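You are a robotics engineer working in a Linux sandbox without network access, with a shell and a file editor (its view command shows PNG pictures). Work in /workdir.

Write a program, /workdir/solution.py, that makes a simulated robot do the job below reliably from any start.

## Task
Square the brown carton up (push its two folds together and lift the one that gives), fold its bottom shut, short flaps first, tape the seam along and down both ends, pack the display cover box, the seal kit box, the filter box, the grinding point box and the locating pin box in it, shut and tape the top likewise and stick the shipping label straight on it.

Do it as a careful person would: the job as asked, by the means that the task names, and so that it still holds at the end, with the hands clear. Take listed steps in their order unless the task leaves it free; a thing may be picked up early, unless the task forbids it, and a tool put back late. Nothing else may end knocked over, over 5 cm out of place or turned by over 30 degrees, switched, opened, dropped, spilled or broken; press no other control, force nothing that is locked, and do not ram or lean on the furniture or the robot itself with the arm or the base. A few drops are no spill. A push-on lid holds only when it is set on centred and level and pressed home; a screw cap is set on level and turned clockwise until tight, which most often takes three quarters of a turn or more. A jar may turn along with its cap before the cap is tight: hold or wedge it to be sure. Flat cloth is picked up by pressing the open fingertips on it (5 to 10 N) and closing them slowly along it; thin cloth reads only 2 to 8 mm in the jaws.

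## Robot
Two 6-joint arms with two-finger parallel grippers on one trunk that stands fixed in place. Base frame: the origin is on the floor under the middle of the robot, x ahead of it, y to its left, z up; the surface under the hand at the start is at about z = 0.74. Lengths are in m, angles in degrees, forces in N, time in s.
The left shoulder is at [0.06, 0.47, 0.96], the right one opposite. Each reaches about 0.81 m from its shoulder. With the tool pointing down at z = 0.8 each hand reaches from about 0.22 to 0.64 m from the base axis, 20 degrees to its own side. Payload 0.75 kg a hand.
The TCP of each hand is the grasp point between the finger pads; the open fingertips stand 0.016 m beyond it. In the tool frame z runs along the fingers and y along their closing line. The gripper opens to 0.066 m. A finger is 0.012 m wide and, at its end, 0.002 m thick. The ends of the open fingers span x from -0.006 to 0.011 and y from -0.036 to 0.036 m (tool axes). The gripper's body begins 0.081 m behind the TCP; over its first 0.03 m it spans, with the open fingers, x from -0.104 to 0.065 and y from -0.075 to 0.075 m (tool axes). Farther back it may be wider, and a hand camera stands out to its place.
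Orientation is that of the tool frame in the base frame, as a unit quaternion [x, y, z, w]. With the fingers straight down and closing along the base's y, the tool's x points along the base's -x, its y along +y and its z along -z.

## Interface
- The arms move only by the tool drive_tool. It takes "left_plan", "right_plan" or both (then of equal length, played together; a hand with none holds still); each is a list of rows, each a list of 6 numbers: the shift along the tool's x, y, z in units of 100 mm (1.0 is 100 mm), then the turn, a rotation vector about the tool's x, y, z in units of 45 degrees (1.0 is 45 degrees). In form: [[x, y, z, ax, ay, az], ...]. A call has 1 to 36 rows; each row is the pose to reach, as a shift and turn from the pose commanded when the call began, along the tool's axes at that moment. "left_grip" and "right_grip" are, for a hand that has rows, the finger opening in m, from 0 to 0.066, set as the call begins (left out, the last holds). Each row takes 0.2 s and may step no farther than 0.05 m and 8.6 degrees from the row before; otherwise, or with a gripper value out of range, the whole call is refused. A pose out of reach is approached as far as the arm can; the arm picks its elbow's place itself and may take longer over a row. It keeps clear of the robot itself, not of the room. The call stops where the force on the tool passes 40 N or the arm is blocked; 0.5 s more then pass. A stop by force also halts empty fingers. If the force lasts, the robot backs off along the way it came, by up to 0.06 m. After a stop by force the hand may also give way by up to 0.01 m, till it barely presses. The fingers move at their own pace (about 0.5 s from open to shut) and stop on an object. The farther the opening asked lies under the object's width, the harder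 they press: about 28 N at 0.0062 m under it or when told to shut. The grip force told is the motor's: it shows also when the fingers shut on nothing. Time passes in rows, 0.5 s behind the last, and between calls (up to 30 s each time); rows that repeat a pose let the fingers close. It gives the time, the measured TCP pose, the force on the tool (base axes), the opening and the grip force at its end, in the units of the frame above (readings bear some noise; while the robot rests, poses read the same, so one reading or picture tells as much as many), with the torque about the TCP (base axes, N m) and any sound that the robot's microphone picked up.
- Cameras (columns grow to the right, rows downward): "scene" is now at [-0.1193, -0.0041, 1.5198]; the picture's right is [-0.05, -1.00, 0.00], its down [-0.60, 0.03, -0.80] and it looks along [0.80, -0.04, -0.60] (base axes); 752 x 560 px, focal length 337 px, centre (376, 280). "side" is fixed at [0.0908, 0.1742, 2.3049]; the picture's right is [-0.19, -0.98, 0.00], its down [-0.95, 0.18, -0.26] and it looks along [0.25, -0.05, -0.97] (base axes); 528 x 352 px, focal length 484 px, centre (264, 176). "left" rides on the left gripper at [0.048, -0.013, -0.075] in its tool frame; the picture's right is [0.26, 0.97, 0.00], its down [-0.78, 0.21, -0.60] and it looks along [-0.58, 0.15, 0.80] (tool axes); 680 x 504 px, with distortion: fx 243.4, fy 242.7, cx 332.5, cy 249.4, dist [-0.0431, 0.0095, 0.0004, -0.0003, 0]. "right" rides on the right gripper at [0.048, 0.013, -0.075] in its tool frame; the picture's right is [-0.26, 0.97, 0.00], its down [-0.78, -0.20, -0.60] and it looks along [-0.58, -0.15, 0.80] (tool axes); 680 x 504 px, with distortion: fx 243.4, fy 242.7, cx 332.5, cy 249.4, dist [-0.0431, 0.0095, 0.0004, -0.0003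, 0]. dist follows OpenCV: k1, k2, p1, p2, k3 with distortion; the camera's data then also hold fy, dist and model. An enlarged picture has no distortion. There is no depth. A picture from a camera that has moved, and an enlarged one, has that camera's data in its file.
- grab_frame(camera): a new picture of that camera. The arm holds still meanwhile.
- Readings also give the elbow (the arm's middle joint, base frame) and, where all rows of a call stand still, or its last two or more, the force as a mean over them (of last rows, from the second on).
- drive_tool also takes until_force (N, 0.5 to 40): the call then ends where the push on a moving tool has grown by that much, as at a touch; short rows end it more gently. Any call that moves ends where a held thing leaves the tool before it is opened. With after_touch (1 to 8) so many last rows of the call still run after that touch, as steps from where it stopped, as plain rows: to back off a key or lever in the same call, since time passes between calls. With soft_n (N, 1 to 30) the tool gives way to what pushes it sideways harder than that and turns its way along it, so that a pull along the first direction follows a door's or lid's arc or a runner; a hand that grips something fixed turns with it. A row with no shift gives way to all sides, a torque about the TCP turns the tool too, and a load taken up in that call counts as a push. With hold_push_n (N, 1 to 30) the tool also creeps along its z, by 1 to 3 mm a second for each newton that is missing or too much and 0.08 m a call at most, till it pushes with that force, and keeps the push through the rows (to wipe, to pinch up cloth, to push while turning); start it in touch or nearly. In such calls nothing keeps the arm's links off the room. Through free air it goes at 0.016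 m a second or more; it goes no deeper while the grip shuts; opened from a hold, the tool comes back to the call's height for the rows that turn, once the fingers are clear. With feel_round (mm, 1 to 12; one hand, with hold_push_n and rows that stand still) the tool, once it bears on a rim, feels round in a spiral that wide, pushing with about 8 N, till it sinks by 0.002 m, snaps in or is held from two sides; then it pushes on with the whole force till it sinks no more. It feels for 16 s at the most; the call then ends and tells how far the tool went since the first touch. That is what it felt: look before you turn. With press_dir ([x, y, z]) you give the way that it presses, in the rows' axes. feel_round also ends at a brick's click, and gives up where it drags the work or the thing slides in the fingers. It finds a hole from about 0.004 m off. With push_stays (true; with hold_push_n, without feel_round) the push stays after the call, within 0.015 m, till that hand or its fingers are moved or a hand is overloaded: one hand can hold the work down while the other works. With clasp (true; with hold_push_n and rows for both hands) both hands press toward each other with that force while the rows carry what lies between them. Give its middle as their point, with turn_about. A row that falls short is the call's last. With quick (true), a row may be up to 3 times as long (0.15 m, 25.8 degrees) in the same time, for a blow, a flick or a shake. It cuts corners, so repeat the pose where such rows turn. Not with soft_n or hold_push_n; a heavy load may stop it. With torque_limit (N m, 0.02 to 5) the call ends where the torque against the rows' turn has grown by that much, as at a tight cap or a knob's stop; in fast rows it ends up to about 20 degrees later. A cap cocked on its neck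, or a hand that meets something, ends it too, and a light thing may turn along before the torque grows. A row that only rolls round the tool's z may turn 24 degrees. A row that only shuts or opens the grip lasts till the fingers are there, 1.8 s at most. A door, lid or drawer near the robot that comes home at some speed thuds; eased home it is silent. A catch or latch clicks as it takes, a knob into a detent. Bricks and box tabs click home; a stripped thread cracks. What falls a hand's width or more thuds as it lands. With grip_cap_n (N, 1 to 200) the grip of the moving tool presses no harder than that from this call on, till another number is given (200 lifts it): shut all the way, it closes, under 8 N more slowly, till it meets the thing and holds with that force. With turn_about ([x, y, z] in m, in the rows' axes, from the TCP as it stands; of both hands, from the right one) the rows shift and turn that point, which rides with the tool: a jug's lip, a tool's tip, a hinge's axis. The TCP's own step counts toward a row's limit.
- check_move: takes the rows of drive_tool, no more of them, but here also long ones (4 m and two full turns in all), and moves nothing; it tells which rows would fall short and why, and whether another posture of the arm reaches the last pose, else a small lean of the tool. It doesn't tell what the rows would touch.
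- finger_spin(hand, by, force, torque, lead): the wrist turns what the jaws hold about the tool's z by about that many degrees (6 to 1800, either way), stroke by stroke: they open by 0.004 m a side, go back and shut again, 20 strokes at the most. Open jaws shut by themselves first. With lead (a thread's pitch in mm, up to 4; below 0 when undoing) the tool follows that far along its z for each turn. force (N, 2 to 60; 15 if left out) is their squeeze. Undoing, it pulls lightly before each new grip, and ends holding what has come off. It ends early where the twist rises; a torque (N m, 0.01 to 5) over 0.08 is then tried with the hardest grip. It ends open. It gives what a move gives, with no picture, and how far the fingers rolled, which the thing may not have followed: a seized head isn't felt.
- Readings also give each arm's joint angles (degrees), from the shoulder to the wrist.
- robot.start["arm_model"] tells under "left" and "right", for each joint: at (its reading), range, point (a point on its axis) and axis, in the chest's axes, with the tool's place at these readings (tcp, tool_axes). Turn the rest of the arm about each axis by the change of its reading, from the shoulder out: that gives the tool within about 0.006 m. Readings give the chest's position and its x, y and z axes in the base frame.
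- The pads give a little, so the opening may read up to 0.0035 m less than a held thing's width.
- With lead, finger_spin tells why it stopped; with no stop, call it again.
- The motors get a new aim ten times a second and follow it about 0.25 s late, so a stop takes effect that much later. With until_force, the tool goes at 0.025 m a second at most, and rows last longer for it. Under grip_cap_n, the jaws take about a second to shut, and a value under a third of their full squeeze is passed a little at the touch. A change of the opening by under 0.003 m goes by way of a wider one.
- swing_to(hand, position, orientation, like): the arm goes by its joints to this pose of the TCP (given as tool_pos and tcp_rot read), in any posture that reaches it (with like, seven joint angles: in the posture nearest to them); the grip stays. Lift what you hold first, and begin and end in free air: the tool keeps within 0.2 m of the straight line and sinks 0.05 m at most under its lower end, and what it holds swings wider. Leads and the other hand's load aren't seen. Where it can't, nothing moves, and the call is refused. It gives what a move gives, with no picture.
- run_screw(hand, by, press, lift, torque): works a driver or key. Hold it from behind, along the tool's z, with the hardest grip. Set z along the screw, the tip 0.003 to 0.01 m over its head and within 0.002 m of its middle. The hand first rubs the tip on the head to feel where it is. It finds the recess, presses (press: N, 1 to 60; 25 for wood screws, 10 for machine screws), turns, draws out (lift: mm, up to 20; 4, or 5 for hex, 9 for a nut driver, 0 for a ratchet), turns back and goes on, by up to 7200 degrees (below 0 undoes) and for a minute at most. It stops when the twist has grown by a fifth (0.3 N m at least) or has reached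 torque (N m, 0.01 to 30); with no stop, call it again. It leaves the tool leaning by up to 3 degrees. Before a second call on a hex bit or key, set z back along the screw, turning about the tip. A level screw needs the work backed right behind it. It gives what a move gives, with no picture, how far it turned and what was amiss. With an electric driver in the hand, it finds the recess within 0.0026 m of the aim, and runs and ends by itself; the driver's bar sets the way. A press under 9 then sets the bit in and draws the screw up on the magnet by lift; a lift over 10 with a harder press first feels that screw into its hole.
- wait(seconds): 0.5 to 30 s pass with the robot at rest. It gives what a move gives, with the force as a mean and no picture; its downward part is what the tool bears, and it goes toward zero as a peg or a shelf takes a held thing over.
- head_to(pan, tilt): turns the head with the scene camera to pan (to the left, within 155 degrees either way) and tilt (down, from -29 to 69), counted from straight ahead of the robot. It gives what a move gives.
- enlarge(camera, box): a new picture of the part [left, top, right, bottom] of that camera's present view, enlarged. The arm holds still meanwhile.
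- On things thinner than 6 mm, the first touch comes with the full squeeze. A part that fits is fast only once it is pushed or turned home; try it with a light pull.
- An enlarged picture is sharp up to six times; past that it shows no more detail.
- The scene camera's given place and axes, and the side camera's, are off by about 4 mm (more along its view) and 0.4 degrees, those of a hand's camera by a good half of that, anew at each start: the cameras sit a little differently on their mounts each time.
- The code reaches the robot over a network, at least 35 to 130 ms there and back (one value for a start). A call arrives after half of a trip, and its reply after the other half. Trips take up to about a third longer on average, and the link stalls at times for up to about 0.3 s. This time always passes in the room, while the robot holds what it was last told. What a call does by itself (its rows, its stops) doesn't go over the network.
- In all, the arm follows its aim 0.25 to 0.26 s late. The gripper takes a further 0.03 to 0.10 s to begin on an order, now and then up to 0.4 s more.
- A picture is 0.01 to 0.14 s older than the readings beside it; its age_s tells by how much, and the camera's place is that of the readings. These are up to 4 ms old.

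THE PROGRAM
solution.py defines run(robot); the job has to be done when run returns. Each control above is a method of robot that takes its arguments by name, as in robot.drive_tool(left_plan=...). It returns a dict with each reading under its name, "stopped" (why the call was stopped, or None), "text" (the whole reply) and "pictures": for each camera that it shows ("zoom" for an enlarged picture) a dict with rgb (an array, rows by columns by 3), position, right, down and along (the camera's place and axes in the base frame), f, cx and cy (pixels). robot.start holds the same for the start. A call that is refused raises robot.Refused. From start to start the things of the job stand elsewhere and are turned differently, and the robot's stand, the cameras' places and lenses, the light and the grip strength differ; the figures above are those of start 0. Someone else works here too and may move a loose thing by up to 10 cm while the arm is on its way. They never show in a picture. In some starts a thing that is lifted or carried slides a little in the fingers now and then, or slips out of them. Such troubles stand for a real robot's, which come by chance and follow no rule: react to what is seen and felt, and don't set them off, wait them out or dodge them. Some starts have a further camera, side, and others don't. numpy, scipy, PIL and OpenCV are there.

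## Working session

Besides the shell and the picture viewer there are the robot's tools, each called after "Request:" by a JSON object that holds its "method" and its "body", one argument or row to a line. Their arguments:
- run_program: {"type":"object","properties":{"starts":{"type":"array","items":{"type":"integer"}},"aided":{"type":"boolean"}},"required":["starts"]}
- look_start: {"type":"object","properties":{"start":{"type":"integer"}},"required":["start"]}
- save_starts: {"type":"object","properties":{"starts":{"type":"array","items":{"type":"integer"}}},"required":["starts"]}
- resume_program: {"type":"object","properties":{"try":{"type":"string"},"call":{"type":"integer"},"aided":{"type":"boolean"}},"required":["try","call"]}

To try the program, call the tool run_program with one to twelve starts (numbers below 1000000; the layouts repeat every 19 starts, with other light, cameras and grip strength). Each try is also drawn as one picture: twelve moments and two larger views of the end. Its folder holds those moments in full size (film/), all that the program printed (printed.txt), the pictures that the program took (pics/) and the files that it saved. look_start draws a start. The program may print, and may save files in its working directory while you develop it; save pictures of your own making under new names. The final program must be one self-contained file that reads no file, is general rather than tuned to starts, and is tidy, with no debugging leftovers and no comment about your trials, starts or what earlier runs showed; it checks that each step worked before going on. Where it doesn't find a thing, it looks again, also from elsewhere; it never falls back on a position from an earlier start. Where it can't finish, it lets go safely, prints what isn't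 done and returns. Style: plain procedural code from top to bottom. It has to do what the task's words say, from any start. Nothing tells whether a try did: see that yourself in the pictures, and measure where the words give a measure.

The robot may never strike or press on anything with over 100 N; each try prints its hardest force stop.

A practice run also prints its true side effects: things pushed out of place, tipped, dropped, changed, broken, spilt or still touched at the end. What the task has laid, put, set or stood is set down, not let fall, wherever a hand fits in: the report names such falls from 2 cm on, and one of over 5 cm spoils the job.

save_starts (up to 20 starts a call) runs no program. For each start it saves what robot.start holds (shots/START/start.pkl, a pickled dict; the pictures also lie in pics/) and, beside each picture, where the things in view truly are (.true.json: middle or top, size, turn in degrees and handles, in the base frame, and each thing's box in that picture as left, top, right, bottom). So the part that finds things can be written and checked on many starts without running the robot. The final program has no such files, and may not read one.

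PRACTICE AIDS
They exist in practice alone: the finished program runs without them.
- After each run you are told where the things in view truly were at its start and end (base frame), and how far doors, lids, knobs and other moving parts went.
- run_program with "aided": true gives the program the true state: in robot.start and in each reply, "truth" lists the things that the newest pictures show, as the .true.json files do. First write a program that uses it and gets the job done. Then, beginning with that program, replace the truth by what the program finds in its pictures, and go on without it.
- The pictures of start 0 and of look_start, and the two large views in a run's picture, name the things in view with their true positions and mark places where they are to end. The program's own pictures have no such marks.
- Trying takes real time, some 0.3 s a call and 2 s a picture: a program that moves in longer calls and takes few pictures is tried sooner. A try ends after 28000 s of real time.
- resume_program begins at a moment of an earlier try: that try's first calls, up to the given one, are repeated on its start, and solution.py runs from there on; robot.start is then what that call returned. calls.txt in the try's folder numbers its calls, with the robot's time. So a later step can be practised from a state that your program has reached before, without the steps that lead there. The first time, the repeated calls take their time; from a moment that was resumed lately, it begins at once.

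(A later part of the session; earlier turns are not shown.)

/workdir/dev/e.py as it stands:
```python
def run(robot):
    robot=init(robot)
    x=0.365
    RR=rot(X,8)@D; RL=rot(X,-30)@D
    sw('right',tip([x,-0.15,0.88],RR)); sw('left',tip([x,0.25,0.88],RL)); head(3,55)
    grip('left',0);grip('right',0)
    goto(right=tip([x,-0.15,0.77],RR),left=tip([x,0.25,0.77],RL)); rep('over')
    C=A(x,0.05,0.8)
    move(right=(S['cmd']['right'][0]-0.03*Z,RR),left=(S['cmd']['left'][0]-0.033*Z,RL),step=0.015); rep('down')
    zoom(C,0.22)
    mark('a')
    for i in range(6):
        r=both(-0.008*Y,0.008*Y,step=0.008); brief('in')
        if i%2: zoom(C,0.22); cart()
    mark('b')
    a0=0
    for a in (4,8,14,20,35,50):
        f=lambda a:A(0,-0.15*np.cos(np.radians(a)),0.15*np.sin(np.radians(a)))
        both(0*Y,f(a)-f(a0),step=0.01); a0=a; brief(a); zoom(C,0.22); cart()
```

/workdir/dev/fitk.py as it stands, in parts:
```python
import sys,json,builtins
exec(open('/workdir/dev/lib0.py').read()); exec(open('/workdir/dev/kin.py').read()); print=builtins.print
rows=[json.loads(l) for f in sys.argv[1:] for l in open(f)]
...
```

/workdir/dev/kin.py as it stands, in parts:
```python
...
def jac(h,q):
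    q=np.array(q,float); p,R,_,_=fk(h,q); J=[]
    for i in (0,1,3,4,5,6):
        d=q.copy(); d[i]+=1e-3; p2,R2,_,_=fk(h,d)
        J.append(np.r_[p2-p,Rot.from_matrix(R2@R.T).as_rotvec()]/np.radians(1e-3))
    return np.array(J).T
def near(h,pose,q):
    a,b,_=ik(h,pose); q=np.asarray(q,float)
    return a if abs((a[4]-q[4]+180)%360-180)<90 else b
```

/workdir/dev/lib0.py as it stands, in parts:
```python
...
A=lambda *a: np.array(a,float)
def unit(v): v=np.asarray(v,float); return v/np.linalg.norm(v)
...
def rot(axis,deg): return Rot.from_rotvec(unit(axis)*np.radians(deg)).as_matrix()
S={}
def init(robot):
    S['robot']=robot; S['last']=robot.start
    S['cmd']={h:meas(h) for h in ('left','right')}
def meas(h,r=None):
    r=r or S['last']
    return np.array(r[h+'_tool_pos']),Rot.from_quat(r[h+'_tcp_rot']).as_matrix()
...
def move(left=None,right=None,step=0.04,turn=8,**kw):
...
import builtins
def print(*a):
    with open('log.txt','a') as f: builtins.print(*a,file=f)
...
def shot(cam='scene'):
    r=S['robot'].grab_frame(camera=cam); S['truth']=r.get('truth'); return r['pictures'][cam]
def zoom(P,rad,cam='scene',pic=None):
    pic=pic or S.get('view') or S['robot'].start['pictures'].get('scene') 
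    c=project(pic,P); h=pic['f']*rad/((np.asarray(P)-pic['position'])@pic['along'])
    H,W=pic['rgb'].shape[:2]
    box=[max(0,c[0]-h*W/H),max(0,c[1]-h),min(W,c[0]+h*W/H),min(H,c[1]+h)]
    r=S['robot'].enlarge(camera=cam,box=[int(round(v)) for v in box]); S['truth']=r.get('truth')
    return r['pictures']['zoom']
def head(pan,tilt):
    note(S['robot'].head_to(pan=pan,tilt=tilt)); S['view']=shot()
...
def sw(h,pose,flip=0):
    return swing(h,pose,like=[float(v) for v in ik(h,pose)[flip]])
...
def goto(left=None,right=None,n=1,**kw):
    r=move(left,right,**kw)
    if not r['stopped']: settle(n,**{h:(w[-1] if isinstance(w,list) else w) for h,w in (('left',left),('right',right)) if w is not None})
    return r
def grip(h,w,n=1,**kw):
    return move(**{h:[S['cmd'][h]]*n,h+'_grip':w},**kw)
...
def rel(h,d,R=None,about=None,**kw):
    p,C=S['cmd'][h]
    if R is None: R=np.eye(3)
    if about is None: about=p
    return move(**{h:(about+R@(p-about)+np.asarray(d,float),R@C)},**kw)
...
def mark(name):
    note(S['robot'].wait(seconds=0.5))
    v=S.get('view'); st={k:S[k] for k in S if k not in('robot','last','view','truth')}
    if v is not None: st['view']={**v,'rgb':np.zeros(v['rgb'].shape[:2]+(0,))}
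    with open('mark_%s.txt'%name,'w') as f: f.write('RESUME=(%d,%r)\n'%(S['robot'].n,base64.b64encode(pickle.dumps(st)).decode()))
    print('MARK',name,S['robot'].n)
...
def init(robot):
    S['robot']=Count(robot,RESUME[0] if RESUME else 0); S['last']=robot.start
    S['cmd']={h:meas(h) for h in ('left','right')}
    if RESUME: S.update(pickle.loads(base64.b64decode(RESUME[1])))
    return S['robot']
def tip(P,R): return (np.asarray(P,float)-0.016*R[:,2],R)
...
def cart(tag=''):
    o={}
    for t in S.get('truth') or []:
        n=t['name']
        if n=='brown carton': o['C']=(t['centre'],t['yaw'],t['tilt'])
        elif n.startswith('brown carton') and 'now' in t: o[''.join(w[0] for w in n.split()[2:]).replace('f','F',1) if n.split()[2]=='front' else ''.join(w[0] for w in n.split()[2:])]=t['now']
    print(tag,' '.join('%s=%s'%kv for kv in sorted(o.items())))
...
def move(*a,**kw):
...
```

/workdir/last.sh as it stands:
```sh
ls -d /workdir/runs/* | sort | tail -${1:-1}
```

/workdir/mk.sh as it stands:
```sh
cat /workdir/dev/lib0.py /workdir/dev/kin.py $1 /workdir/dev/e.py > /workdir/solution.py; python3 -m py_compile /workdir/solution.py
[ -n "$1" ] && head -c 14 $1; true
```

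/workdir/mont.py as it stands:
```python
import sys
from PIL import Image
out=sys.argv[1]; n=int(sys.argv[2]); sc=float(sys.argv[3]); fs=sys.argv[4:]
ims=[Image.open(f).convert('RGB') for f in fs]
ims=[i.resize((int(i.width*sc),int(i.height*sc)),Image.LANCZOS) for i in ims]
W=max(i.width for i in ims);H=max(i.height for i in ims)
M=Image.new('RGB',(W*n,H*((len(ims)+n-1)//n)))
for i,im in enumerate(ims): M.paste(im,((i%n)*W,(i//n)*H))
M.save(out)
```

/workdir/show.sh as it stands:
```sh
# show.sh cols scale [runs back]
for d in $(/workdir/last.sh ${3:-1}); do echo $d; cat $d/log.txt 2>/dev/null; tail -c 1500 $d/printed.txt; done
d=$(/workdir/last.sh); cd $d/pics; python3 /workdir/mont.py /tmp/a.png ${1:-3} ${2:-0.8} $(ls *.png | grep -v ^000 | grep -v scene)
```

```bash
cd /workdir; ./show.sh 4 0.5
```

```text
/workdir/runs/015_start9
over l t 9.2 pos [0.3628 0.2572 0.7819] err [-3.6 -2.  -0. ] rot [ 0.2  0.9 -0.1] F [-0.1, -0.8, 3.0] w 0.0 25.8 q [ 20.  23. 126.  57.  34. -29.]
over r t 9.2 pos [ 0.3645 -0.1524  0.7828] err [-2.  -0.2 -3.8] rot [-0.8  0.5  0. ] F [-0.3, 0.0, 0.8] w 0.0 25.8 q [ 44.  31. 103.   8.  41.  38.]
STOP stopped in row 3 (left hand): the force on the tool passed its limit at 40 N (the readings are from after the stop); the commanded pose is now the measured one
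down l t 10.9 pos [0.3741 0.2373 0.7787] err [0. 0. 0.] rot [0. 0. 0.] F [0.5, -0.2, 1.6] w 0.0 0.1 q [ 22.  25. 125.  67.  33. -39.]
down r t 10.9 pos [ 0.3624 -0.1539  0.7569] err [0. 0. 0.] rot [0. 0. 0.] F [-0.7, -0.9, 3.3] w 0.0 26.1 q [ 44.  34. 103.  10.  39.  36.]
MARK a 11
in l [0.372 0.235 0.777] e[-2.  6. -2.] F[-3.  3.  3.] r [ 0.362 -0.149  0.757] e[ 0. -3.  0.] F[-5. -5.  2.]
in l [0.372 0.228 0.776] e[-2.  7. -2.] F[-3.  3.  2.] r [ 0.363 -0.141  0.758] e[ 0. -3.  1.] F[-6. -6.  2.]
 C=([0.365, 0.125, 0.742], -90.0, 0) Fbf=0.0 Ftf=0.0 bbf=0.0 bw=178.0 lbf=0.0 ltf=0.0 lw=2.0
in l [0.372 0.221 0.777] e[-2.  8. -2.] F[-5.  4.  2.] r [ 0.364 -0.134  0.758] e[ 2. -4.  1.] F[-5. -5.  3.]
in l [0.372 0.213 0.777] e[-2.  7. -2.] F[-3.  2.  2.] r [ 0.365 -0.126  0.759] e[ 2. -4.  2.] F[-5. -6.  2.]
 C=([0.363, 0.14, 0.742], -89.0, 0) Fbf=0.0 Ftf=0.0 bbf=0.0 btf=0.0 bw=178.0 lbf=0.0 ltf=0.0 lw=2.0
in l [0.372 0.204 0.776] e[-2.  6. -3.] F[-3.  2.  2.] r [ 0.364 -0.118  0.758] e[ 1. -4.  1.] F[-5. -6.  2.]
in l [0.372 0.196 0.776] e[-2.  7. -2.] F[-5.  3.  3.] r [ 0.363 -0.111  0.759] e[ 1. -5.  2.] F[-5. -5.  2.]
 C=([0.363, 0.155, 0.742], -89.0, 0) Fbf=0.0 Ftf=0.0 bbf=0.0 btf=0.0 bw=178.0 lbf=0.0 ltf=0.0 lw=2.0
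MARK b 21
4 l [0.373 0.196 0.777] e[-2.  6. -2.] F[-4.  2.  2.] r [ 0.36  -0.113  0.759] e[-3. -7. -9.] F[ 0. -1. -4.]
 C=([0.363, 0.155, 0.742], -89.0, 0) Fbf=0.0 Ftf=0.0 bbf=0.0 btf=0.0 bw=178.0 lbf=0.0 ltf=0.0 lw=2.0
8 l [0.373 0.196 0.777] e[-1.  6. -2.] F[-3.  2.  2.] r [ 0.36  -0.112  0.768] e[-2. -8. -9.] F[-0. -2. -4.]
 C=([0.363, 0.155, 0.742], -89.0, 0) Fbf=0.0 Ftf=0.0 bbf=0.0 btf=0.0 bw=178.0 lbf=0.0 ltf=0.0 lw=2.0
14 l [0.373 0.195 0.777] e[-1.  6. -2.] F[-4.  3.  2.] r [ 0.362 -0.109  0.784] e[ -1.  -8. -10.] F[ 0. -1. -5.]
 C=([0.363, 0.155, 0.742], -89.0, 0) Fbf=0.0 Ftf=0.0 bbf=0.0 btf=0.0 bw=178.0 lbf=0.0 ltf=0.0 lw=2.0
20 l [0.373 0.195 0.777] e[-1.  6. -2.] F[-3.  3.  2.] r [ 0.362 -0.104  0.798] e[ -1.  -7. -10.] F[ 0. -1. -3.]
 C=([0.363, 0.155, 0.742], -89.0, 0) Fbf=0.0 Ftf=0.0 bbf=0.0 btf=0.0 bw=178.0 lbf=0.0 ltf=0.0 lw=2.0
35 l [0.373 0.195 0.777] e[-1.  6. -2.] F[-2.  2.  2.] r [ 0.361 -0.086  0.832] e[ -1.  -7. -11.] F[ 0. -1. -4.]
 C=([0.363, 0.155, 0.742], -89.0, 0) Fbf=0.0 Ftf=0.0 bbf=0.0 btf=0.0 bw=178.0 lbf=0.0 ltf=0.0 lw=2.0
50 l [0.373 0.195 0.777] e[-1.  6. -2.] F[-2.  2.  1.] r [ 0.362 -0.056  0.872] e[-1. -4.  1.] F[-5. -9. -1.]
 C=([0.363, 0.155, 0.742], -89.0, 0) Fbf=0.0 Ftf=0.0 bbf=0.0 btf=0.0 bw=178.0 lbf=0.0 ltf=0.0 lw=2.0
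```

View /tmp/a.png

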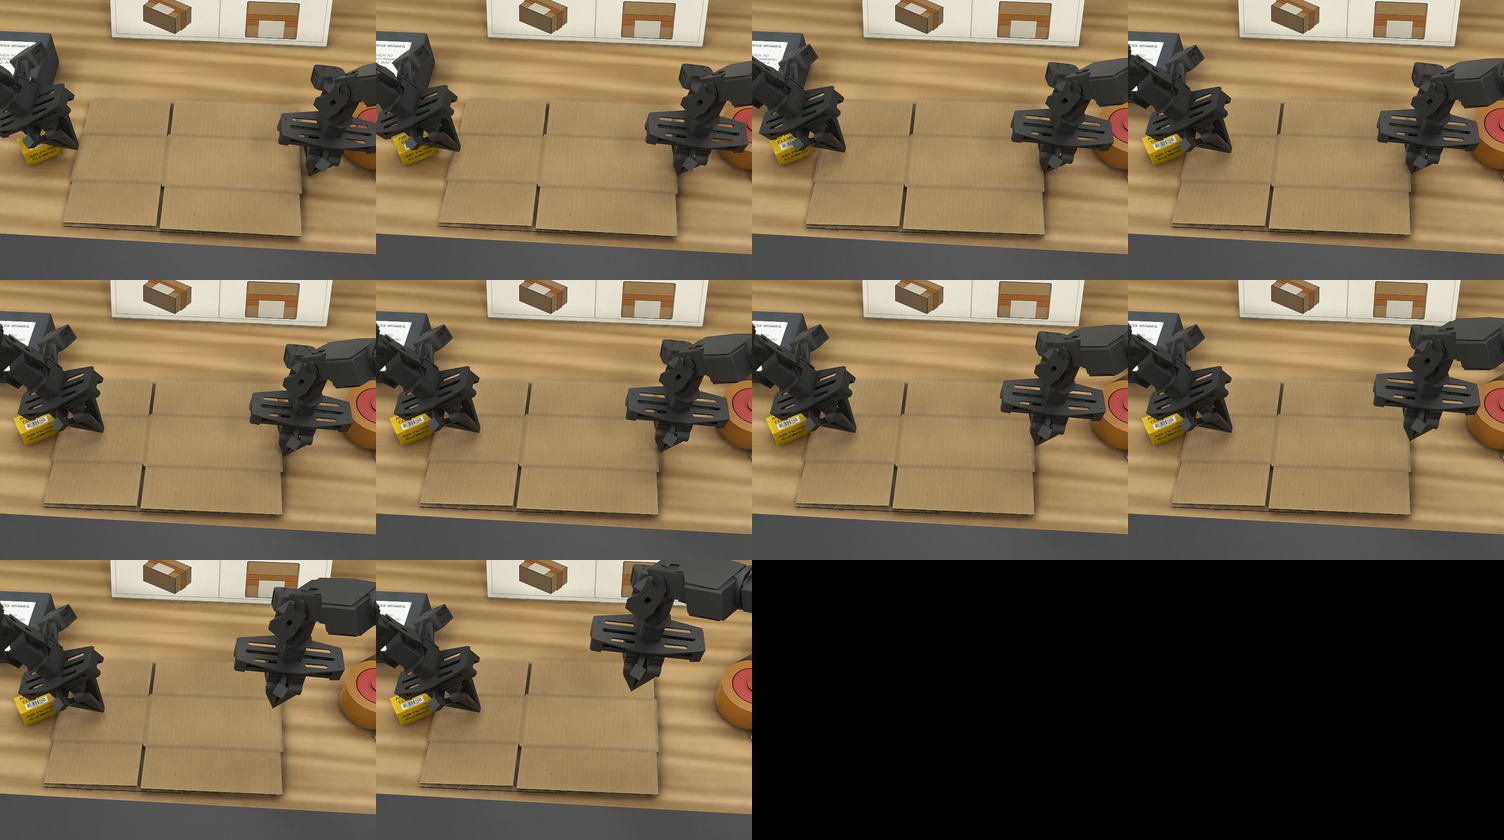

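```bash
cd /workdir; sed -i 's/x=0.365/x=0.465/; s/rot(X,-30)/rot(X,-15)/; s/range(6)/range(7)/' dev/e.py; ./mk.sh
```

```text
(no output)
```

Request:
{"method": "run_program", "body": {
  "starts": [2],
  "aided": true
}}

```text
start 2: the program ran to its end; ended at 26 s after 34 calls; force stops 1, the hardest at 40 N; side effects: pk carton left is still touched; picture: runs/016_start2/film.png
truly, at the start (base frame, m): brown carton middle [0.465, 0.125, 0.742], turned -90.0 degrees; display cover box middle [0.344, 0.31, 0.752], turned -98.0 degrees; brown carton inside top [0.42, 0.125, 0.818], turned -90.0 degrees; seal kit box middle [0.67, 0.221, 0.752], turned -18.0 degrees; filter box middle [0.489, 0.428, 0.758], turned -147.0 degrees; grinding point box middle [0.357, 0.568, 0.751], turned 152.0 degrees; locating pin box middle [0.484, -0.443, 0.754], turned -180.0 degrees; shipping label middle [0.6, 0.37, 0.815], turned -90.0 degrees; brown carton back bottom flap middle [0.376, -0.025, 0.751], turned to 0.0 degrees (shut 90.0, open 0.0); brown carton back wall middle [0.465, -0.025, 0.751], turned to 178.0 degrees (shut 90.0, open 0.0); brown carton front bottom flap middle [0.376, 0.125, 0.742], turned to 0.0 degrees (shut 90.0, open 0.0); brown carton left bottom flap middle [0.38, 0.16, 0.748], turned to 0.0 degrees (shut 90.0, open 0.0); brown carton left wall middle [0.465, 0.16, 0.748], turned to 2.0 degrees (shut 90.0, open 0.0); brown carton back top flap middle [0.554, -0.025, 0.751], turned to 0.0 degrees (shut 90.0, open 0.0); label feeder middle [0.626, 0.37, 0.777], turned -90.0 degrees; brown carton front top flap middle [0.554, 0.125, 0.742], turned to 0.0 degrees (shut 90.0, open 0.0)
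truly, at the end (base frame, m): brown carton middle [0.472, 0.133, 0.742], turned -89.0 degrees; display cover box middle [0.344, 0.31, 0.752], turned -98.0 degrees; brown carton inside top [0.428, 0.131, 0.818], turned -89.0 degrees; seal kit box middle [0.67, 0.221, 0.752], turned -18.0 degrees; filter box middle [0.489, 0.428, 0.758], turned -147.0 degrees; grinding point box middle [0.357, 0.568, 0.751], turned 152.0 degrees; locating pin box middle [0.484, -0.443, 0.754], turned -180.0 degrees; shipping label middle [0.6, 0.37, 0.815], turned -90.0 degrees; brown carton left wall middle [0.471, 0.168, 0.748], turned to 2.0 degrees (shut 90.0, open 0.0); brown carton left top flap middle [0.556, 0.17, 0.748], turned to 0.0 degrees (shut 90.0, open 0.0); brown carton left bottom flap middle [0.386, 0.166, 0.748], turned to 0.0 degrees (shut 90.0, open 0.0); brown carton front top flap middle [0.561, 0.135, 0.742], turned to 0.1 degrees (shut 90.0, open 0.0); brown carton back wall middle [0.476, -0.017, 0.751], turned to 178.0 degrees (shut 90.0, open 0.0); brown carton front bottom flap middle [0.383, 0.13, 0.742], turned to 0.0 degrees (shut 90.0, open 0.0); brown carton right bottom flap middle [0.392, -0.054, 0.744], turned to -0.0 degrees (shut 90.0, open 0.0); brown carton back top flap middle [0.565, -0.015, 0.751], turned to 0.0 degrees (shut 90.0, open 0.0)
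truly, parts that move: brown carton back bottom flap turns from 90 (shut) to 0 (open) degrees: 0 at the start, 0 to 0 on the way, 0 at the end; brown carton back wall turns from 90 (shut) to 0 (open) degrees: 178 at the start, 178 to 178 on the way, 178 at the end; brown carton front bottom flap turns from 90 (shut) to 0 (open) degrees: 0 at the start, 0 to 0 on the way, 0 at the end; brown carton left bottom flap turns from 90 (shut) to 0 (open) degrees: 0 at the start, 0 to 0 on the way, 0 at the end; brown carton left wall turns from 90 (shut) to 0 (open) degrees: 2 at the start, 2 to 2 on the way, 2 at the end; brown carton back top flap turns from 90 (shut) to 0 (open) degrees: 0 at the start, 0 to 0 on the way, 0 at the end; brown carton front top flap turns from 90 (shut) to 0 (open) degrees: 0 at the start, 0 to 0.1 on the way, 0.1 at the end; brown carton left top flap turns from 90 (shut) to 0 (open) degrees: 0 at the start, 0 to 0 on the way, 0 at the end
```

```bash
cd /workdir; ./show.sh 4 0.5
```

```text
/workdir/runs/016_start2
over l t 8.3 pos [0.465  0.2555 0.7826] err [-1.   4.9 -5.4] rot [0.6 1.1 0.2] F [1.8, 0.2, 0.7] w 0.0 25.8 q [22. 34. 99. 20. 44.  8.]
over r t 8.3 pos [ 0.4632 -0.1525  0.7794] err [ -4.5  -1.  -10.6] rot [-0.9  1.1  0.5] F [2.8, 2.8, 0.0] w 0.0 23.5 q [36. 42. 81.  8. 53. 31.]
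down l t 9.6 pos [0.4638 0.2554 0.7543] err [-2.2  4.8 -0.7] rot [0.2 0.5 0.4] F [-5.8, 4.7, 10.9] w 0.0 25.3 q [22. 37. 99. 22. 41.  6.]
down r t 9.6 pos [ 0.4616 -0.1544  0.7581] err [-6.1 -2.9 -1.9] rot [-0.7  0.8  0.2] F [-9.5, -6.9, 11.1] w 0.0 23.1 q [36. 45. 81.  8. 51. 30.]
MARK a 11
in l [0.464 0.256 0.754] e[-2. 13. -1.] F[-11.  10.  16.] r [ 0.463 -0.153  0.758] e[ -5. -10.  -2.] F[-14. -12.  15.]
in l [0.465 0.255 0.754] e[-1. 21. -1.] F[-16.  14.  18.] r [ 0.466 -0.15   0.758] e[ -2. -14.  -2.] F[-13. -14.  16.]
 C=([0.465, 0.125, 0.742], -90.0, 0) bbf=0.0 btf=0.0 bw=178.0 lbf=0.0 ltf=0.0 lw=2.0 rbf=-0.0
in l [0.468 0.25  0.754] e[ 2. 23. -1.] F[-12.  14.  19.] r [ 0.469 -0.145  0.758] e[  2. -18.  -2.] F[-13. -14.  16.]
in l [0.47  0.245 0.754] e[ 4. 27. -1.] F[-10.  16.  20.] r [ 0.472 -0.14   0.758] e[  5. -21.  -2.] F[-11. -15.  16.]
 C=([0.464, 0.129, 0.742], -89.0, 0) Ftf=0.0 btf=0.0 bw=178.0 lbf=0.0 ltf=0.0 lw=2.0 rbf=-0.0
in l [0.473 0.244 0.754] e[ 7. 34. -1.] F[-13.  20.  21.] r [ 0.474 -0.139  0.757] e[  6. -28.  -3.] F[-16. -20.  19.]
in l [0.476 0.244 0.754] e[10. 42. -1.] F[-17.  24.  22.] r [ 0.477 -0.139  0.758] e[  9. -36.  -2.] F[-18. -26.  22.]
 C=([0.469, 0.129, 0.742], -89.0, 0) Ftf=0.1 btf=0.0 bw=178.0 lbf=0.0 ltf=0.0 lw=2.0 rbf=-0.0
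STOP stopped in row 2 (right hand): the force on the tool passed its limit at 40 N (the readings are from after the stop); the commanded pose is now the measured one
in l [0.478 0.248 0.754] e[0. 0. 0.] F[-0.  1.  1.] r [ 0.482 -0.142  0.758] e[0. 0. 0.] F[4. 2. 2.]
MARK b 22
4 l [0.478 0.248 0.755] e[ 0. -0.  0.] F[-1.  2.  2.] r [ 0.48  -0.142  0.759] e[ -2.  -1. -10.] F[ 7.  5. -4.]
 C=([0.472, 0.133, 0.742], -89.0, 0) Ftf=0.1 btf=0.0 bw=178.0 lbf=0.0 ltf=0.0 lw=2.0 rbf=-0.0
8 l [0.478 0.248 0.755] e[ 0. -0.  0.] F[0. 1. 1.] r [ 0.478 -0.141  0.769] e[ -4.  -1. -10.] F[ 6.  3. -3.]
 C=([0.472, 0.133, 0.742], -89.0, 0) Ftf=0.1 bbf=0.0 bw=178.0 lbf=0.0 ltf=0.0 lw=2.0 rbf=-0.0
14 l [0.478 0.248 0.755] e[ 0. -0.  0.] F[-0.  2.  2.] r [ 0.476 -0.14   0.782] e[ -6.  -3. -12.] F[ 0.  1. -4.]
 C=([0.472, 0.133, 0.742], -89.0, 0) Ftf=0.1 bbf=0.0 bw=178.0 lbf=0.0 ltf=0.0 lw=2.0 rbf=-0.0
20 l [0.478 0.248 0.755] e[ 0. -0.  0.] F[-1.  1. -0.] r [ 0.476 -0.135  0.797] e[ -6.  -2. -13.] F[ 2.  0. -4.]
 C=([0.472, 0.133, 0.742], -89.0, 0) Ftf=0.1 bbf=0.0 bw=178.0 lbf=0.0 ltf=0.0 lw=2.0 rbf=-0.0
35 l [0.478 0.248 0.755] e[-0. -1.  0.] F[-0.  2.  1.] r [ 0.476 -0.117  0.831] e[ -6.  -2. -13.] F[-0. -0. -4.]
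 C=([0.472, 0.133, 0.742], -89.0, 0) Fbf=0.0 Ftf=0.1 bbf=0.0 bw=178.0 lbf=0.0 ltf=0.0 lw=2.0 rbf=-0.0
50 l [0.478 0.248 0.755] e[-0. -1.  0.] F[-0.  1. -0.] r [ 0.479 -0.089  0.874] e[-3. -1.  1.] F[-7. -8. -0.]
 C=([0.472, 0.133, 0.742], -89.0, 0) Fbf=0.0 Ftf=0.1 btf=0.0 bw=178.0 lbf=0.0 ltf=0.0 lw=2.0 rbf=-0.0
```

View /tmp/a.png

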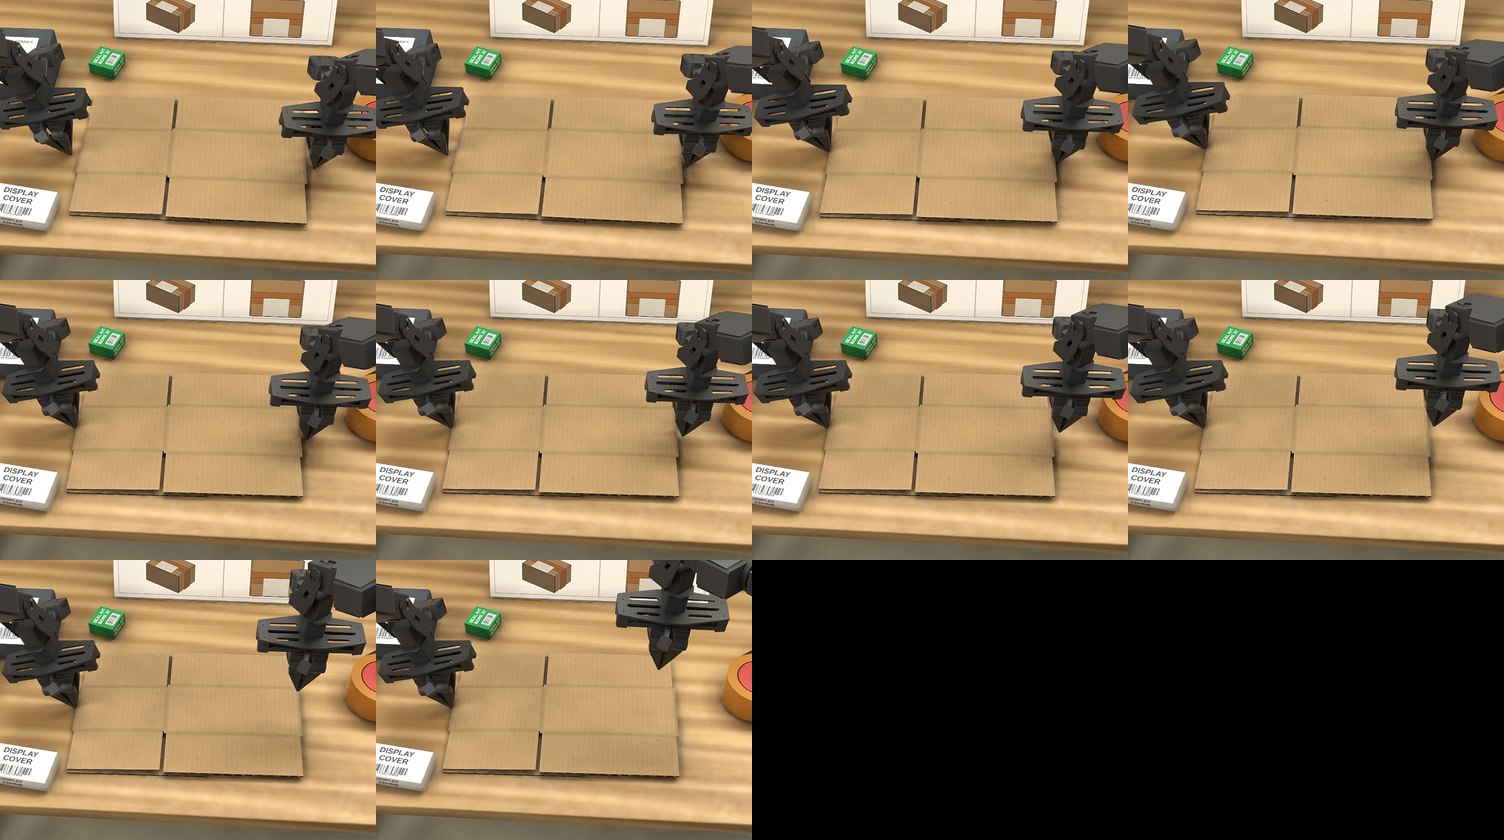

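```bash
cd /workdir; cat dev/fitk.py; cat > dev/fitk2.py <<'E'
import sys,json
exec(open('dev/lib0.py').read().replace('def print(','def print_(')); exec(open('dev/kin.py').read())
for run in sys.argv[1:]:
  for l in open(run+'/arm.jsonl'):
    h,c,C,q,F,T,p,r=json.loads(l); c=np.array(c);C=np.array(C)
    qm=near(h,(np.array(p),Rot.from_quat(r).as_matrix()),q)
    qc=near(h,(c,C),q); J=jac(h,qm); tau=-J.T@np.r_[F,T]
    dq=np.delete(qc-qm,2)
    print(h[0],'dq',dq.round(2),'tau',tau.round(2),'K',(tau/np.radians(dq+1e-9)).round(0))
E
python3 dev/fitk2.py runs/016_start2 | sort -s -k1,1 | cut -c1-170
```

```text
import sys,json,builtins
exec(open('/workdir/dev/lib0.py').read()); exec(open('/workdir/dev/kin.py').read()); print=builtins.print
rows=[json.loads(l) for f in sys.argv[1:] for l in open(f)]
def grav(h,q):
    q=np.array(q,float); G=[]
    def U(q):
        p,R,el,wr=fk(h,q); return np.array([el[2],wr[2],p[2],R[2,0]*0.1])
    for i in (0,1,3,4,5,6):
        d=q.copy(); d[i]+=1e-3; G.append((U(d)-U(q))/np.radians(1e-3))
    return np.array(G)
DQ=[];T=[];G=[]
for h,p,R,q,F,M,pm,qm in rows:
    q=near(h,(np.array(pm),Rot.from_quat(qm).as_matrix()),q)
    qc=near(h,(np.array(p),np.array(R)),q); dq=np.radians(np.delete((qc-q+180)%360-180,2))
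    DQ.append(dq); T.append(-jac(h,q).T@np.r_[F,M]); G.append(grav(h,q))
DQ,T,G=map(np.array,(DQ,T,G))
for j in range(6):
    Am=np.column_stack([T[:,j],G[:,j,:]]); x,*_=np.linalg.lstsq(Am,DQ[:,j],rcond=1e-6)
    print(j,'Kp',round(1/x[0],1),'g(deg/m)',np.degrees(x[1:]).round(2),'res deg',np.degrees(np.std(Am@x-DQ[:,j])).round(2),'tau pct',np.percentile(T[:,j],[10,30,50,70,90]).round(2),'dq',np.degrees(np.percentile(DQ[:,j],[10,50,90])).round(2))
l dq [ 0.22 -0.44 -0.73  0.23 -0.02 -0.21] tau [ 0.13 -0.47 -1.63  0.19 -0.86 -0.05] K [  35.   60.  127.   48. 2942.   12.]
l dq [ 0.23 -0.34  0.16  0.69 -0.62 -0.54] tau [ 0.41  1.14  0.75 -0.01  0.08 -0.04] K [ 101. -191.  271.   -1.   -7.    5.]
l dq [ 0.48 -0.76  0.25  0.42 -0.69 -0.19] tau [ 0.47  0.49  0.69  0.04  0.25 -0.03] K [ 56. -37. 159.   6. -21.   8.]
l dq [ 0.47  0.23 -0.64  0.02 -0.15  0.02] tau [ 0.7   3.43 -0.51  0.11 -1.24 -0.06] K [  86.  844.   45.  369.  462. -150.]
l dq [ 1.38  0.42 -1.    0.35 -0.59  0.53] tau [ 1.75  4.03 -2.46  0.69 -2.54  0.04] K [ 73. 553. 141. 112. 249.   5.]
l dq [ 2.26  0.61 -1.33  0.66 -1.11  0.55] tau [ 2.28  4.34 -3.89  1.   -3.42  0.04] K [ 58. 407. 167.  86. 177.   4.]
l dq [ 2.6   0.47 -1.03  0.88 -1.12  0.49] tau [ 2.86  5.1  -2.61  1.09 -3.    0.12] K [ 63. 621. 145.  70. 154.  15.]
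l dq [ 3.02  0.53 -1.13  0.87 -0.92  0.49] tau [ 3.97  5.68 -1.99  1.26 -2.77  0.04] K [ 75. 613. 101.  83. 173.   5.]
l dq [ 3.83  0.61 -1.21  1.28 -1.23  0.4 ] tau [ 5.39  5.42 -3.42  1.66 -3.38 -0.02] K [ 81. 510. 161.  74. 157.  -3.]
l dq [ 4.68  0.7  -1.39  1.85 -1.3   0.38] tau [ 6.37  5.2  -4.84  2.18 -4.03  0.07] K [ 78. 424. 200.  67. 178.  11.]
l dq [-0.02  0.    0.02  0.01 -0.02 -0.03] tau [ 0.72  0.73 -0.11  0.2  -0.19 -0.03] K [-1777. 19454.  -278.  1295.   607.    47.]
l dq [-0.03 -0.    0.03  0.01 -0.02 -0.05] tau [ 0.3   0.24  0.05  0.09 -0.03 -0.04] K [ -500. -4329.    87.   444.    94.    44.]
l dq [-0.05 -0.01  0.04  0.01 -0.02 -0.06] tau [ 0.68  0.46 -0.09  0.24 -0.16  0.04] K [ -839. -3069.  -120.  1043.   396.   -38.]
l dq [-0.05 -0.01  0.04  0.01 -0.02 -0.06] tau [-0.01 -0.44 -0.61  0.11 -0.27  0.01] K [  17. 2932. -795.  470.  670.  -13.]
l dq [-0.06 -0.    0.03  0.01 -0.01 -0.08] tau [ 0.69  0.43 -0.03  0.22 -0.09 -0.  ] K [  -629. -19838.    -55.   1086.    433.      2.]
l dq [-0.08  0.01  0.02  0.01 -0.03  0.02] tau [ 0.34 -0.25 -0.27  0.17 -0.06  0.01] K [ -256. -1095.  -617.   768.   116.    24.]
r dq [-0.11 -1.86 -0.35  0.07 -0.21 -0.02] tau [-0.09 -0.48  0.96 -0.05  1.04 -0.05] K [  46.   15. -156.  -39. -276.  156.]
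r dq [-0.1  -0.55  0.2   0.03 -0.62  0.1 ] tau [-0.26  0.9   0.91 -0.11  0.33 -0.03] K [ 154.  -93.  260. -194.  -30.  -16.]
r dq [-0.21 -1.23  0.11  0.07 -0.33  0.25] tau [-0.28  0.61  1.31 -0.13  0.66  0.03] K [  77.  -28.  661.  -99. -116.    6.]
r dq [-0.16  0.32 -1.02  0.14 -0.32 -0.11] tau [-0.24  3.2  -1.62 -0.04 -2.31 -0.  ] K [ 86. 582.  91. -16. 414.   1.]
r dq [ 0.53  0.44 -1.29  0.19 -0.98  0.29] tau [ 0.24  3.89 -3.15  0.19 -3.8   0.09] K [ 26. 501. 140.  58. 223.  19.]
r dq [ 1.11  0.41 -1.27  0.25 -1.07  0.49] tau [ 1.45  4.15 -3.26  0.59 -4.12  0.08] K [ 75. 579. 147. 135. 221.  10.]
r dq [ 1.51  0.5  -1.32  0.55 -0.91  0.38] tau [ 1.63  4.3  -3.02  0.7  -4.06  0.12] K [ 62. 491. 131.  73. 256.  19.]
r dq [ 1.93  0.49 -1.34  0.57 -0.82  0.58] tau [ 2.39  4.56 -2.41  0.9  -3.55  0.12] K [ 71. 531. 103.  90. 248.  12.]
r dq [ 2.54  0.67 -1.76  0.78 -1.31  0.26] tau [ 2.92  4.97 -3.89  0.86 -4.71 -0.06] K [ 66. 428. 127.  64. 207. -12.]
r dq [ 3.28  0.81 -1.96  1.23 -1.89  0.29] tau [ 4.86  5.52 -4.8   1.46 -5.68 -0.08] K [ 85. 390. 141.  68. 172. -16.]
r dq [-0.06 -1.14  0.17 -0.07  0.14  0.14] tau [ 0.26 -0.24  1.99  0.03  1.71 -0.01] K [-228.   12.  664.  -27.  714.   -2.]
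r dq [-0.18 -0.85 -0.36 -0.09  0.38  0.28] tau [ 0.67 -0.22  1.5   0.2   1.33  0.02] K [-221.   15. -240. -127.  199.    5.]
r dq [-0.08 -0.81 -0.94 -0.21  0.41  0.34] tau [-0.28 -1.83 -0.78 -0.05  0.12  0.05] K [188. 129.  47.  14.  17.   9.]
r dq [-0.12 -0.84 -1.01 -0.22  0.51  0.42] tau [ 0.59 -1.77 -0.36  0.2   0.49  0.05] K [-281.  120.   20.  -54.   55.    7.]
r dq [-0.11 -0.62 -1.37 -0.24  0.64  0.54] tau [ 0.05 -1.99 -1.09  0.07 -0.01  0.04] K [-26. 185.  45. -16.  -1.   5.]
r dq [-0.14  0.99 -1.58 -0.03  0.74  0.5 ] tau [ 0.72 -1.03 -2.71  0.32 -2.15  0.05] K [-299.  -60.   98. -630. -167.    6.]
```

```bash
cd /workdir; cat >> dev/kin.py <<'E'
KJ=np.array([78,260,210,70,130,25.])
def give(h,pose,F,at=None):
    """command offset (dp, dR) that makes the tool at `pose` push with F"""
    q=near(h,pose,S['last'][h+'_joint angles']); J=jac(h,q)
    T=np.zeros(3) if at is None else np.cross(np.asarray(at)-pose[0],F)
    d=J@(J.T@np.r_[F,T]/KJ)
    return d[:3],Rot.from_rotvec(d[3:]).as_matrix()
def loaded(h,pose,F,off=np.zeros(3)):
    dp,dR=give(h,pose,F,pose[0]+0.016*pose[1][:,2]); return pose[0]+dp+off,dR@pose[1]
def tipof(h): p,R=meas(h); return p+0.016*R[:,2]
def brief(tag=''):
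    print(tag,*['%s %s F%s'%(h[0],tipof(h).round(4),np.round(S['last'][h+'_force'])) for h in('left','right')])
E
cat > dev/e.py <<'E'
def run(robot):
    robot=init(robot)
    x=0.465
    RR=rot(X,25)@D; RL=rot(X,-35)@D
    sw('right',tip([x,-0.15,0.88],RR)); sw('left',tip([x,0.25,0.88],RL)); head(3,55)
    grip('left',0);grip('right',0)
    goto(right=tip([x,-0.148,0.76],RR),left=tip([x,0.246,0.76],RL),n=2); brief('over')
    C=A(x,0.05,0.8)
    z0={}
    for h in ('left','right'):
        rel(h,-0.03*Z,step=0.005,until_force=6); brief('touch'); z0[h]=tipof(h)[2]
    zoom(C,0.22); shot('left'); shot('right')
    mark('a')
    off={h:np.zeros(3) for h in z0}
    P={'left':A(x,0.237,z0['left']+0.002),'right':A(x,-0.137,z0['right']+0.004)}; R={'left':RL,'right':RR}
    def go(F,n=2):
        u=unit(P['left']-P['right'])
        for i in range(n):
            r=move(**{h:loaded(h,tip(P[h],R[h]),F*u*(1 if h=='right' else -1),off[h]) for h in P},step=0.005)
            for h in P: off[h]+=(P[h]-tipof(h))*A(0.5,0,0.7)
        brief('F%d'%F); zoom(C,0.22); cart()
    go(0,3)
    for F in (6,12,18,24): go(F)
    for a in (4,8,14,20,35,50):
        P['right']=A(x,0.015-0.152*np.cos(np.radians(a)),0.7435+0.15*np.sin(np.radians(a))-0.003); go(20,1)
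E
./mk.sh
```

```text
(no output)
```

Request:
{"method": "run_program", "body": {
  "starts": [2],
  "aided": true
}}

```text
start 2: the program ran to its end; ended at 36 s after 43 calls; force stops 0; side effects: pk carton right is still touched; pk carton left is still touched; picture: runs/017_start2/film.png
truly, at the start (base frame, m): brown carton middle [0.465, 0.125, 0.742], turned -90.0 degrees; display cover box middle [0.344, 0.31, 0.752], turned -98.0 degrees; brown carton inside top [0.42, 0.125, 0.818], turned -90.0 degrees; seal kit box middle [0.67, 0.221, 0.752], turned -18.0 degrees; filter box middle [0.489, 0.428, 0.758], turned -147.0 degrees; grinding point box middle [0.357, 0.568, 0.751], turned 152.0 degrees; locating pin box middle [0.484, -0.443, 0.754], turned -180.0 degrees; shipping label middle [0.6, 0.37, 0.815], turned -90.0 degrees; brown carton back bottom flap middle [0.376, -0.025, 0.751], turned to 0.0 degrees (shut 90.0, open 0.0); brown carton back wall middle [0.465, -0.025, 0.751], turned to 178.0 degrees (shut 90.0, open 0.0); brown carton front bottom flap middle [0.376, 0.125, 0.742], turned to 0.0 degrees (shut 90.0, open 0.0); brown carton left bottom flap middle [0.38, 0.16, 0.748], turned to 0.0 degrees (shut 90.0, open 0.0); brown carton left wall middle [0.465, 0.16, 0.748], turned to 2.0 degrees (shut 90.0, open 0.0); brown carton back top flap middle [0.554, -0.025, 0.751], turned to 0.0 degrees (shut 90.0, open 0.0); label feeder middle [0.626, 0.37, 0.777], turned -90.0 degrees; brown carton front top flap middle [0.554, 0.125, 0.742], turned to 0.0 degrees (shut 90.0, open 0.0)
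truly, at the end (base frame, m): brown carton middle [0.464, 0.125, 0.742], turned -90.0 degrees; display cover box middle [0.344, 0.31, 0.752], turned -98.0 degrees; brown carton inside top [0.42, 0.125, 0.818], turned -90.0 degrees; seal kit box middle [0.67, 0.221, 0.752], turned -18.0 degrees; filter box middle [0.489, 0.428, 0.758], turned -147.0 degrees; grinding point box middle [0.357, 0.568, 0.751], turned 152.0 degrees; locating pin box middle [0.484, -0.443, 0.754], turned -180.0 degrees; shipping label middle [0.6, 0.37, 0.815], turned -90.0 degrees; brown carton left wall middle [0.465, 0.199, 0.81], turned to 60.2 degrees (shut 90.0, open 0.0); brown carton right wall middle [0.464, -0.024, 0.808], turned to 60.2 degrees (shut 90.0, open 0.0); brown carton left top flap middle [0.55, 0.199, 0.81], turned to 0.0 degrees (shut 90.0, open 0.0); brown carton left bottom flap middle [0.38, 0.199, 0.81], turned to 0.0 degrees (shut 90.0, open 0.0); brown carton back wall middle [0.464, 0.05, 0.876], turned to 119.8 degrees (shut 90.0, open 0.0); brown carton right bottom flap middle [0.379, -0.024, 0.808], turned to -0.0 degrees (shut 90.0, open 0.0); brown carton right top flap middle [0.549, -0.024, 0.808], turned to -0.0 degrees (shut 90.0, open 0.0); brown carton back bottom flap middle [0.375, 0.05, 0.876], turned to 0.0 degrees (shut 90.0, open 0.0)
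truly, parts that move: brown carton back bottom flap turns from 90 (shut) to 0 (open) degrees: 0 at the start, 0 to 0 on the way, 0 at the end; brown carton back wall turns from 90 (shut) to 0 (open) degrees: 178 at the start, 119.8 to 178 on the way, 119.8 at the end; brown carton front bottom flap turns from 90 (shut) to 0 (open) degrees: 0 at the start, 0 to 0 on the way, 0 at the end; brown carton left bottom flap turns from 90 (shut) to 0 (open) degrees: 0 at the start, 0 to 0 on the way, 0 at the end; brown carton left wall turns from 90 (shut) to 0 (open) degrees: 2 at the start, 2 to 60.2 on the way, 60.2 at the end; brown carton back top flap turns from 90 (shut) to 0 (open) degrees: 0 at the start, 0 to 0 on the way, 0 at the end; brown carton front top flap turns from 90 (shut) to 0 (open) degrees: 0 at the start, 0 to 0 on the way, 0 at the end; brown carton left top flap turns from 90 (shut) to 0 (open) degrees: 0 at the start, 0 to 0 on the way, 0 at the end
```

```bash
cd /workdir; ./show.sh 4 0.5
```

```text
/workdir/runs/017_start2
over l [0.4633 0.2464 0.755 ] F[ 3.  0. -2.] r [ 0.4627 -0.1492  0.7554] F[-2. -1.  1.]
STOP stopped in row 7 (left hand): the force on the tool changed by as much as was asked; the commanded pose now lies on the row's line, as far along as the tool got
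touch l [0.4644 0.2464 0.7397] F[-1.  1.  1.] r [ 0.4642 -0.1491  0.7557] F[ 2.  1. -1.]
STOP stopped in row 6 (right hand): the force on the tool changed by as much as was asked; the commanded pose now lies on the row's line, as far along as the tool got
touch l [0.4643 0.2464 0.7398] F[1. 0. 0.] r [ 0.4633 -0.1489  0.745 ] F[-1. -0. -0.]
MARK a 15
F0 l [0.4649 0.2392 0.7415] F[-4.  1.  0.] r [ 0.4657 -0.14    0.7494] F[-4. -2.  2.]
 C=([0.465, 0.125, 0.742], -90.0, 0) bbf=0.0 bw=178.0 lbf=0.0 ltf=0.0 lw=2.0 rbf=-0.0 rw=2.0
F6 l [0.4646 0.2356 0.7434] F[-4.  6.  1.] r [ 0.464  -0.136   0.7496] F[-3. -7.  2.]
 C=([0.466, 0.128, 0.742], -90.0, 0) bbf=0.0 bw=178.0 lbf=0.0 ltf=0.0 lw=2.0 rbf=-0.0 rw=2.0
F12 l [0.4673 0.2352 0.7433] F[-3. 12.  4.] r [ 0.464  -0.1361  0.7491] F[ -7. -16.   5.]
 C=([0.467, 0.128, 0.742], -91.0, 0) bbf=0.0 bw=178.0 lbf=0.0 ltf=0.0 lw=2.0 rbf=-0.0 rw=2.0
F18 l [0.4678 0.236  0.7423] F[-4. 20.  4.] r [ 0.4654 -0.1358  0.7495] F[ -7. -23.   6.]
 C=([0.468, 0.128, 0.742], -91.0, 0) bbf=0.0 bw=178.0 lbf=0.0 ltf=0.0 lw=2.0 rbf=-0.0 rw=2.0
F24 l [0.4691 0.2359 0.7418] F[ 1. 26.  6.] r [ 0.4672 -0.1355  0.7494] F[ -6. -28.   7.]
 C=([0.469, 0.129, 0.742], -91.0, 0) bbf=0.0 bw=178.0 lbf=0.0 ltf=0.0 lw=2.0 rbf=-0.0 rw=2.0
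F20 l [0.4686 0.236  0.7418] F[ 4. 21.  6.] r [ 0.4686 -0.1355  0.7494] F[  3. -20.   7.]
 C=([0.469, 0.129, 0.742], -90.0, 0) bbf=0.0 bw=178.0 lbf=0.0 ltf=0.0 lw=2.0 rbf=-0.0 rw=2.0
F20 l [0.468  0.2355 0.7423] F[ 7. 18.  2.] r [ 0.4662 -0.1355  0.7494] F[  9. -14.  -4.]
 C=([0.468, 0.128, 0.742], -91.0, 0) bbf=0.0 bw=178.0 lbf=0.0 ltf=0.0 lw=2.0 rbf=-0.0 rw=2.0
F20 l [0.4677 0.2353 0.7423] F[ 8. 18.  2.] r [ 0.4624 -0.134   0.7704] F[  4. -16.  -4.]
 C=([0.467, 0.128, 0.742], -91.0, 0) bbf=0.0 bw=170.0 lbf=0.0 ltf=0.0 lw=10.0 rbf=-0.0 rw=10.0
F20 l [0.4673 0.2353 0.7422] F[ 8. 18.  2.] r [ 0.4587 -0.1298  0.788 ] F[ -1. -18.  -1.]
 C=([0.466, 0.128, 0.742], -92.0, 0) Ftf=0.0 bbf=0.0 bw=163.1 lbf=0.0 ltf=0.0 lw=17.0 rbf=-0.0 rw=16.9
F20 l [0.4658 0.2354 0.7416] F[ 6. 19.  0.] r [ 0.4649 -0.1048  0.8383] F[ -2. -17.   8.]
 C=([0.467, 0.128, 0.742], -90.0, 0) bbf=0.0 bw=141.3 lbf=0.0 ltf=0.0 lw=38.8 rbf=-0.0 rtf=-0.0 rw=38.7
F20 l [0.4634 0.2334 0.741 ] F[ 6. 15. -4.] r [ 0.4636 -0.0667  0.8757] F[ -2. -14.  14.]
 C=([0.464, 0.125, 0.742], -90.0, 0) bbf=0.0 bw=119.8 lbf=0.0 ltf=0.0 lw=60.2 rbf=-0.0 rtf=-0.0 rw=60.2
```

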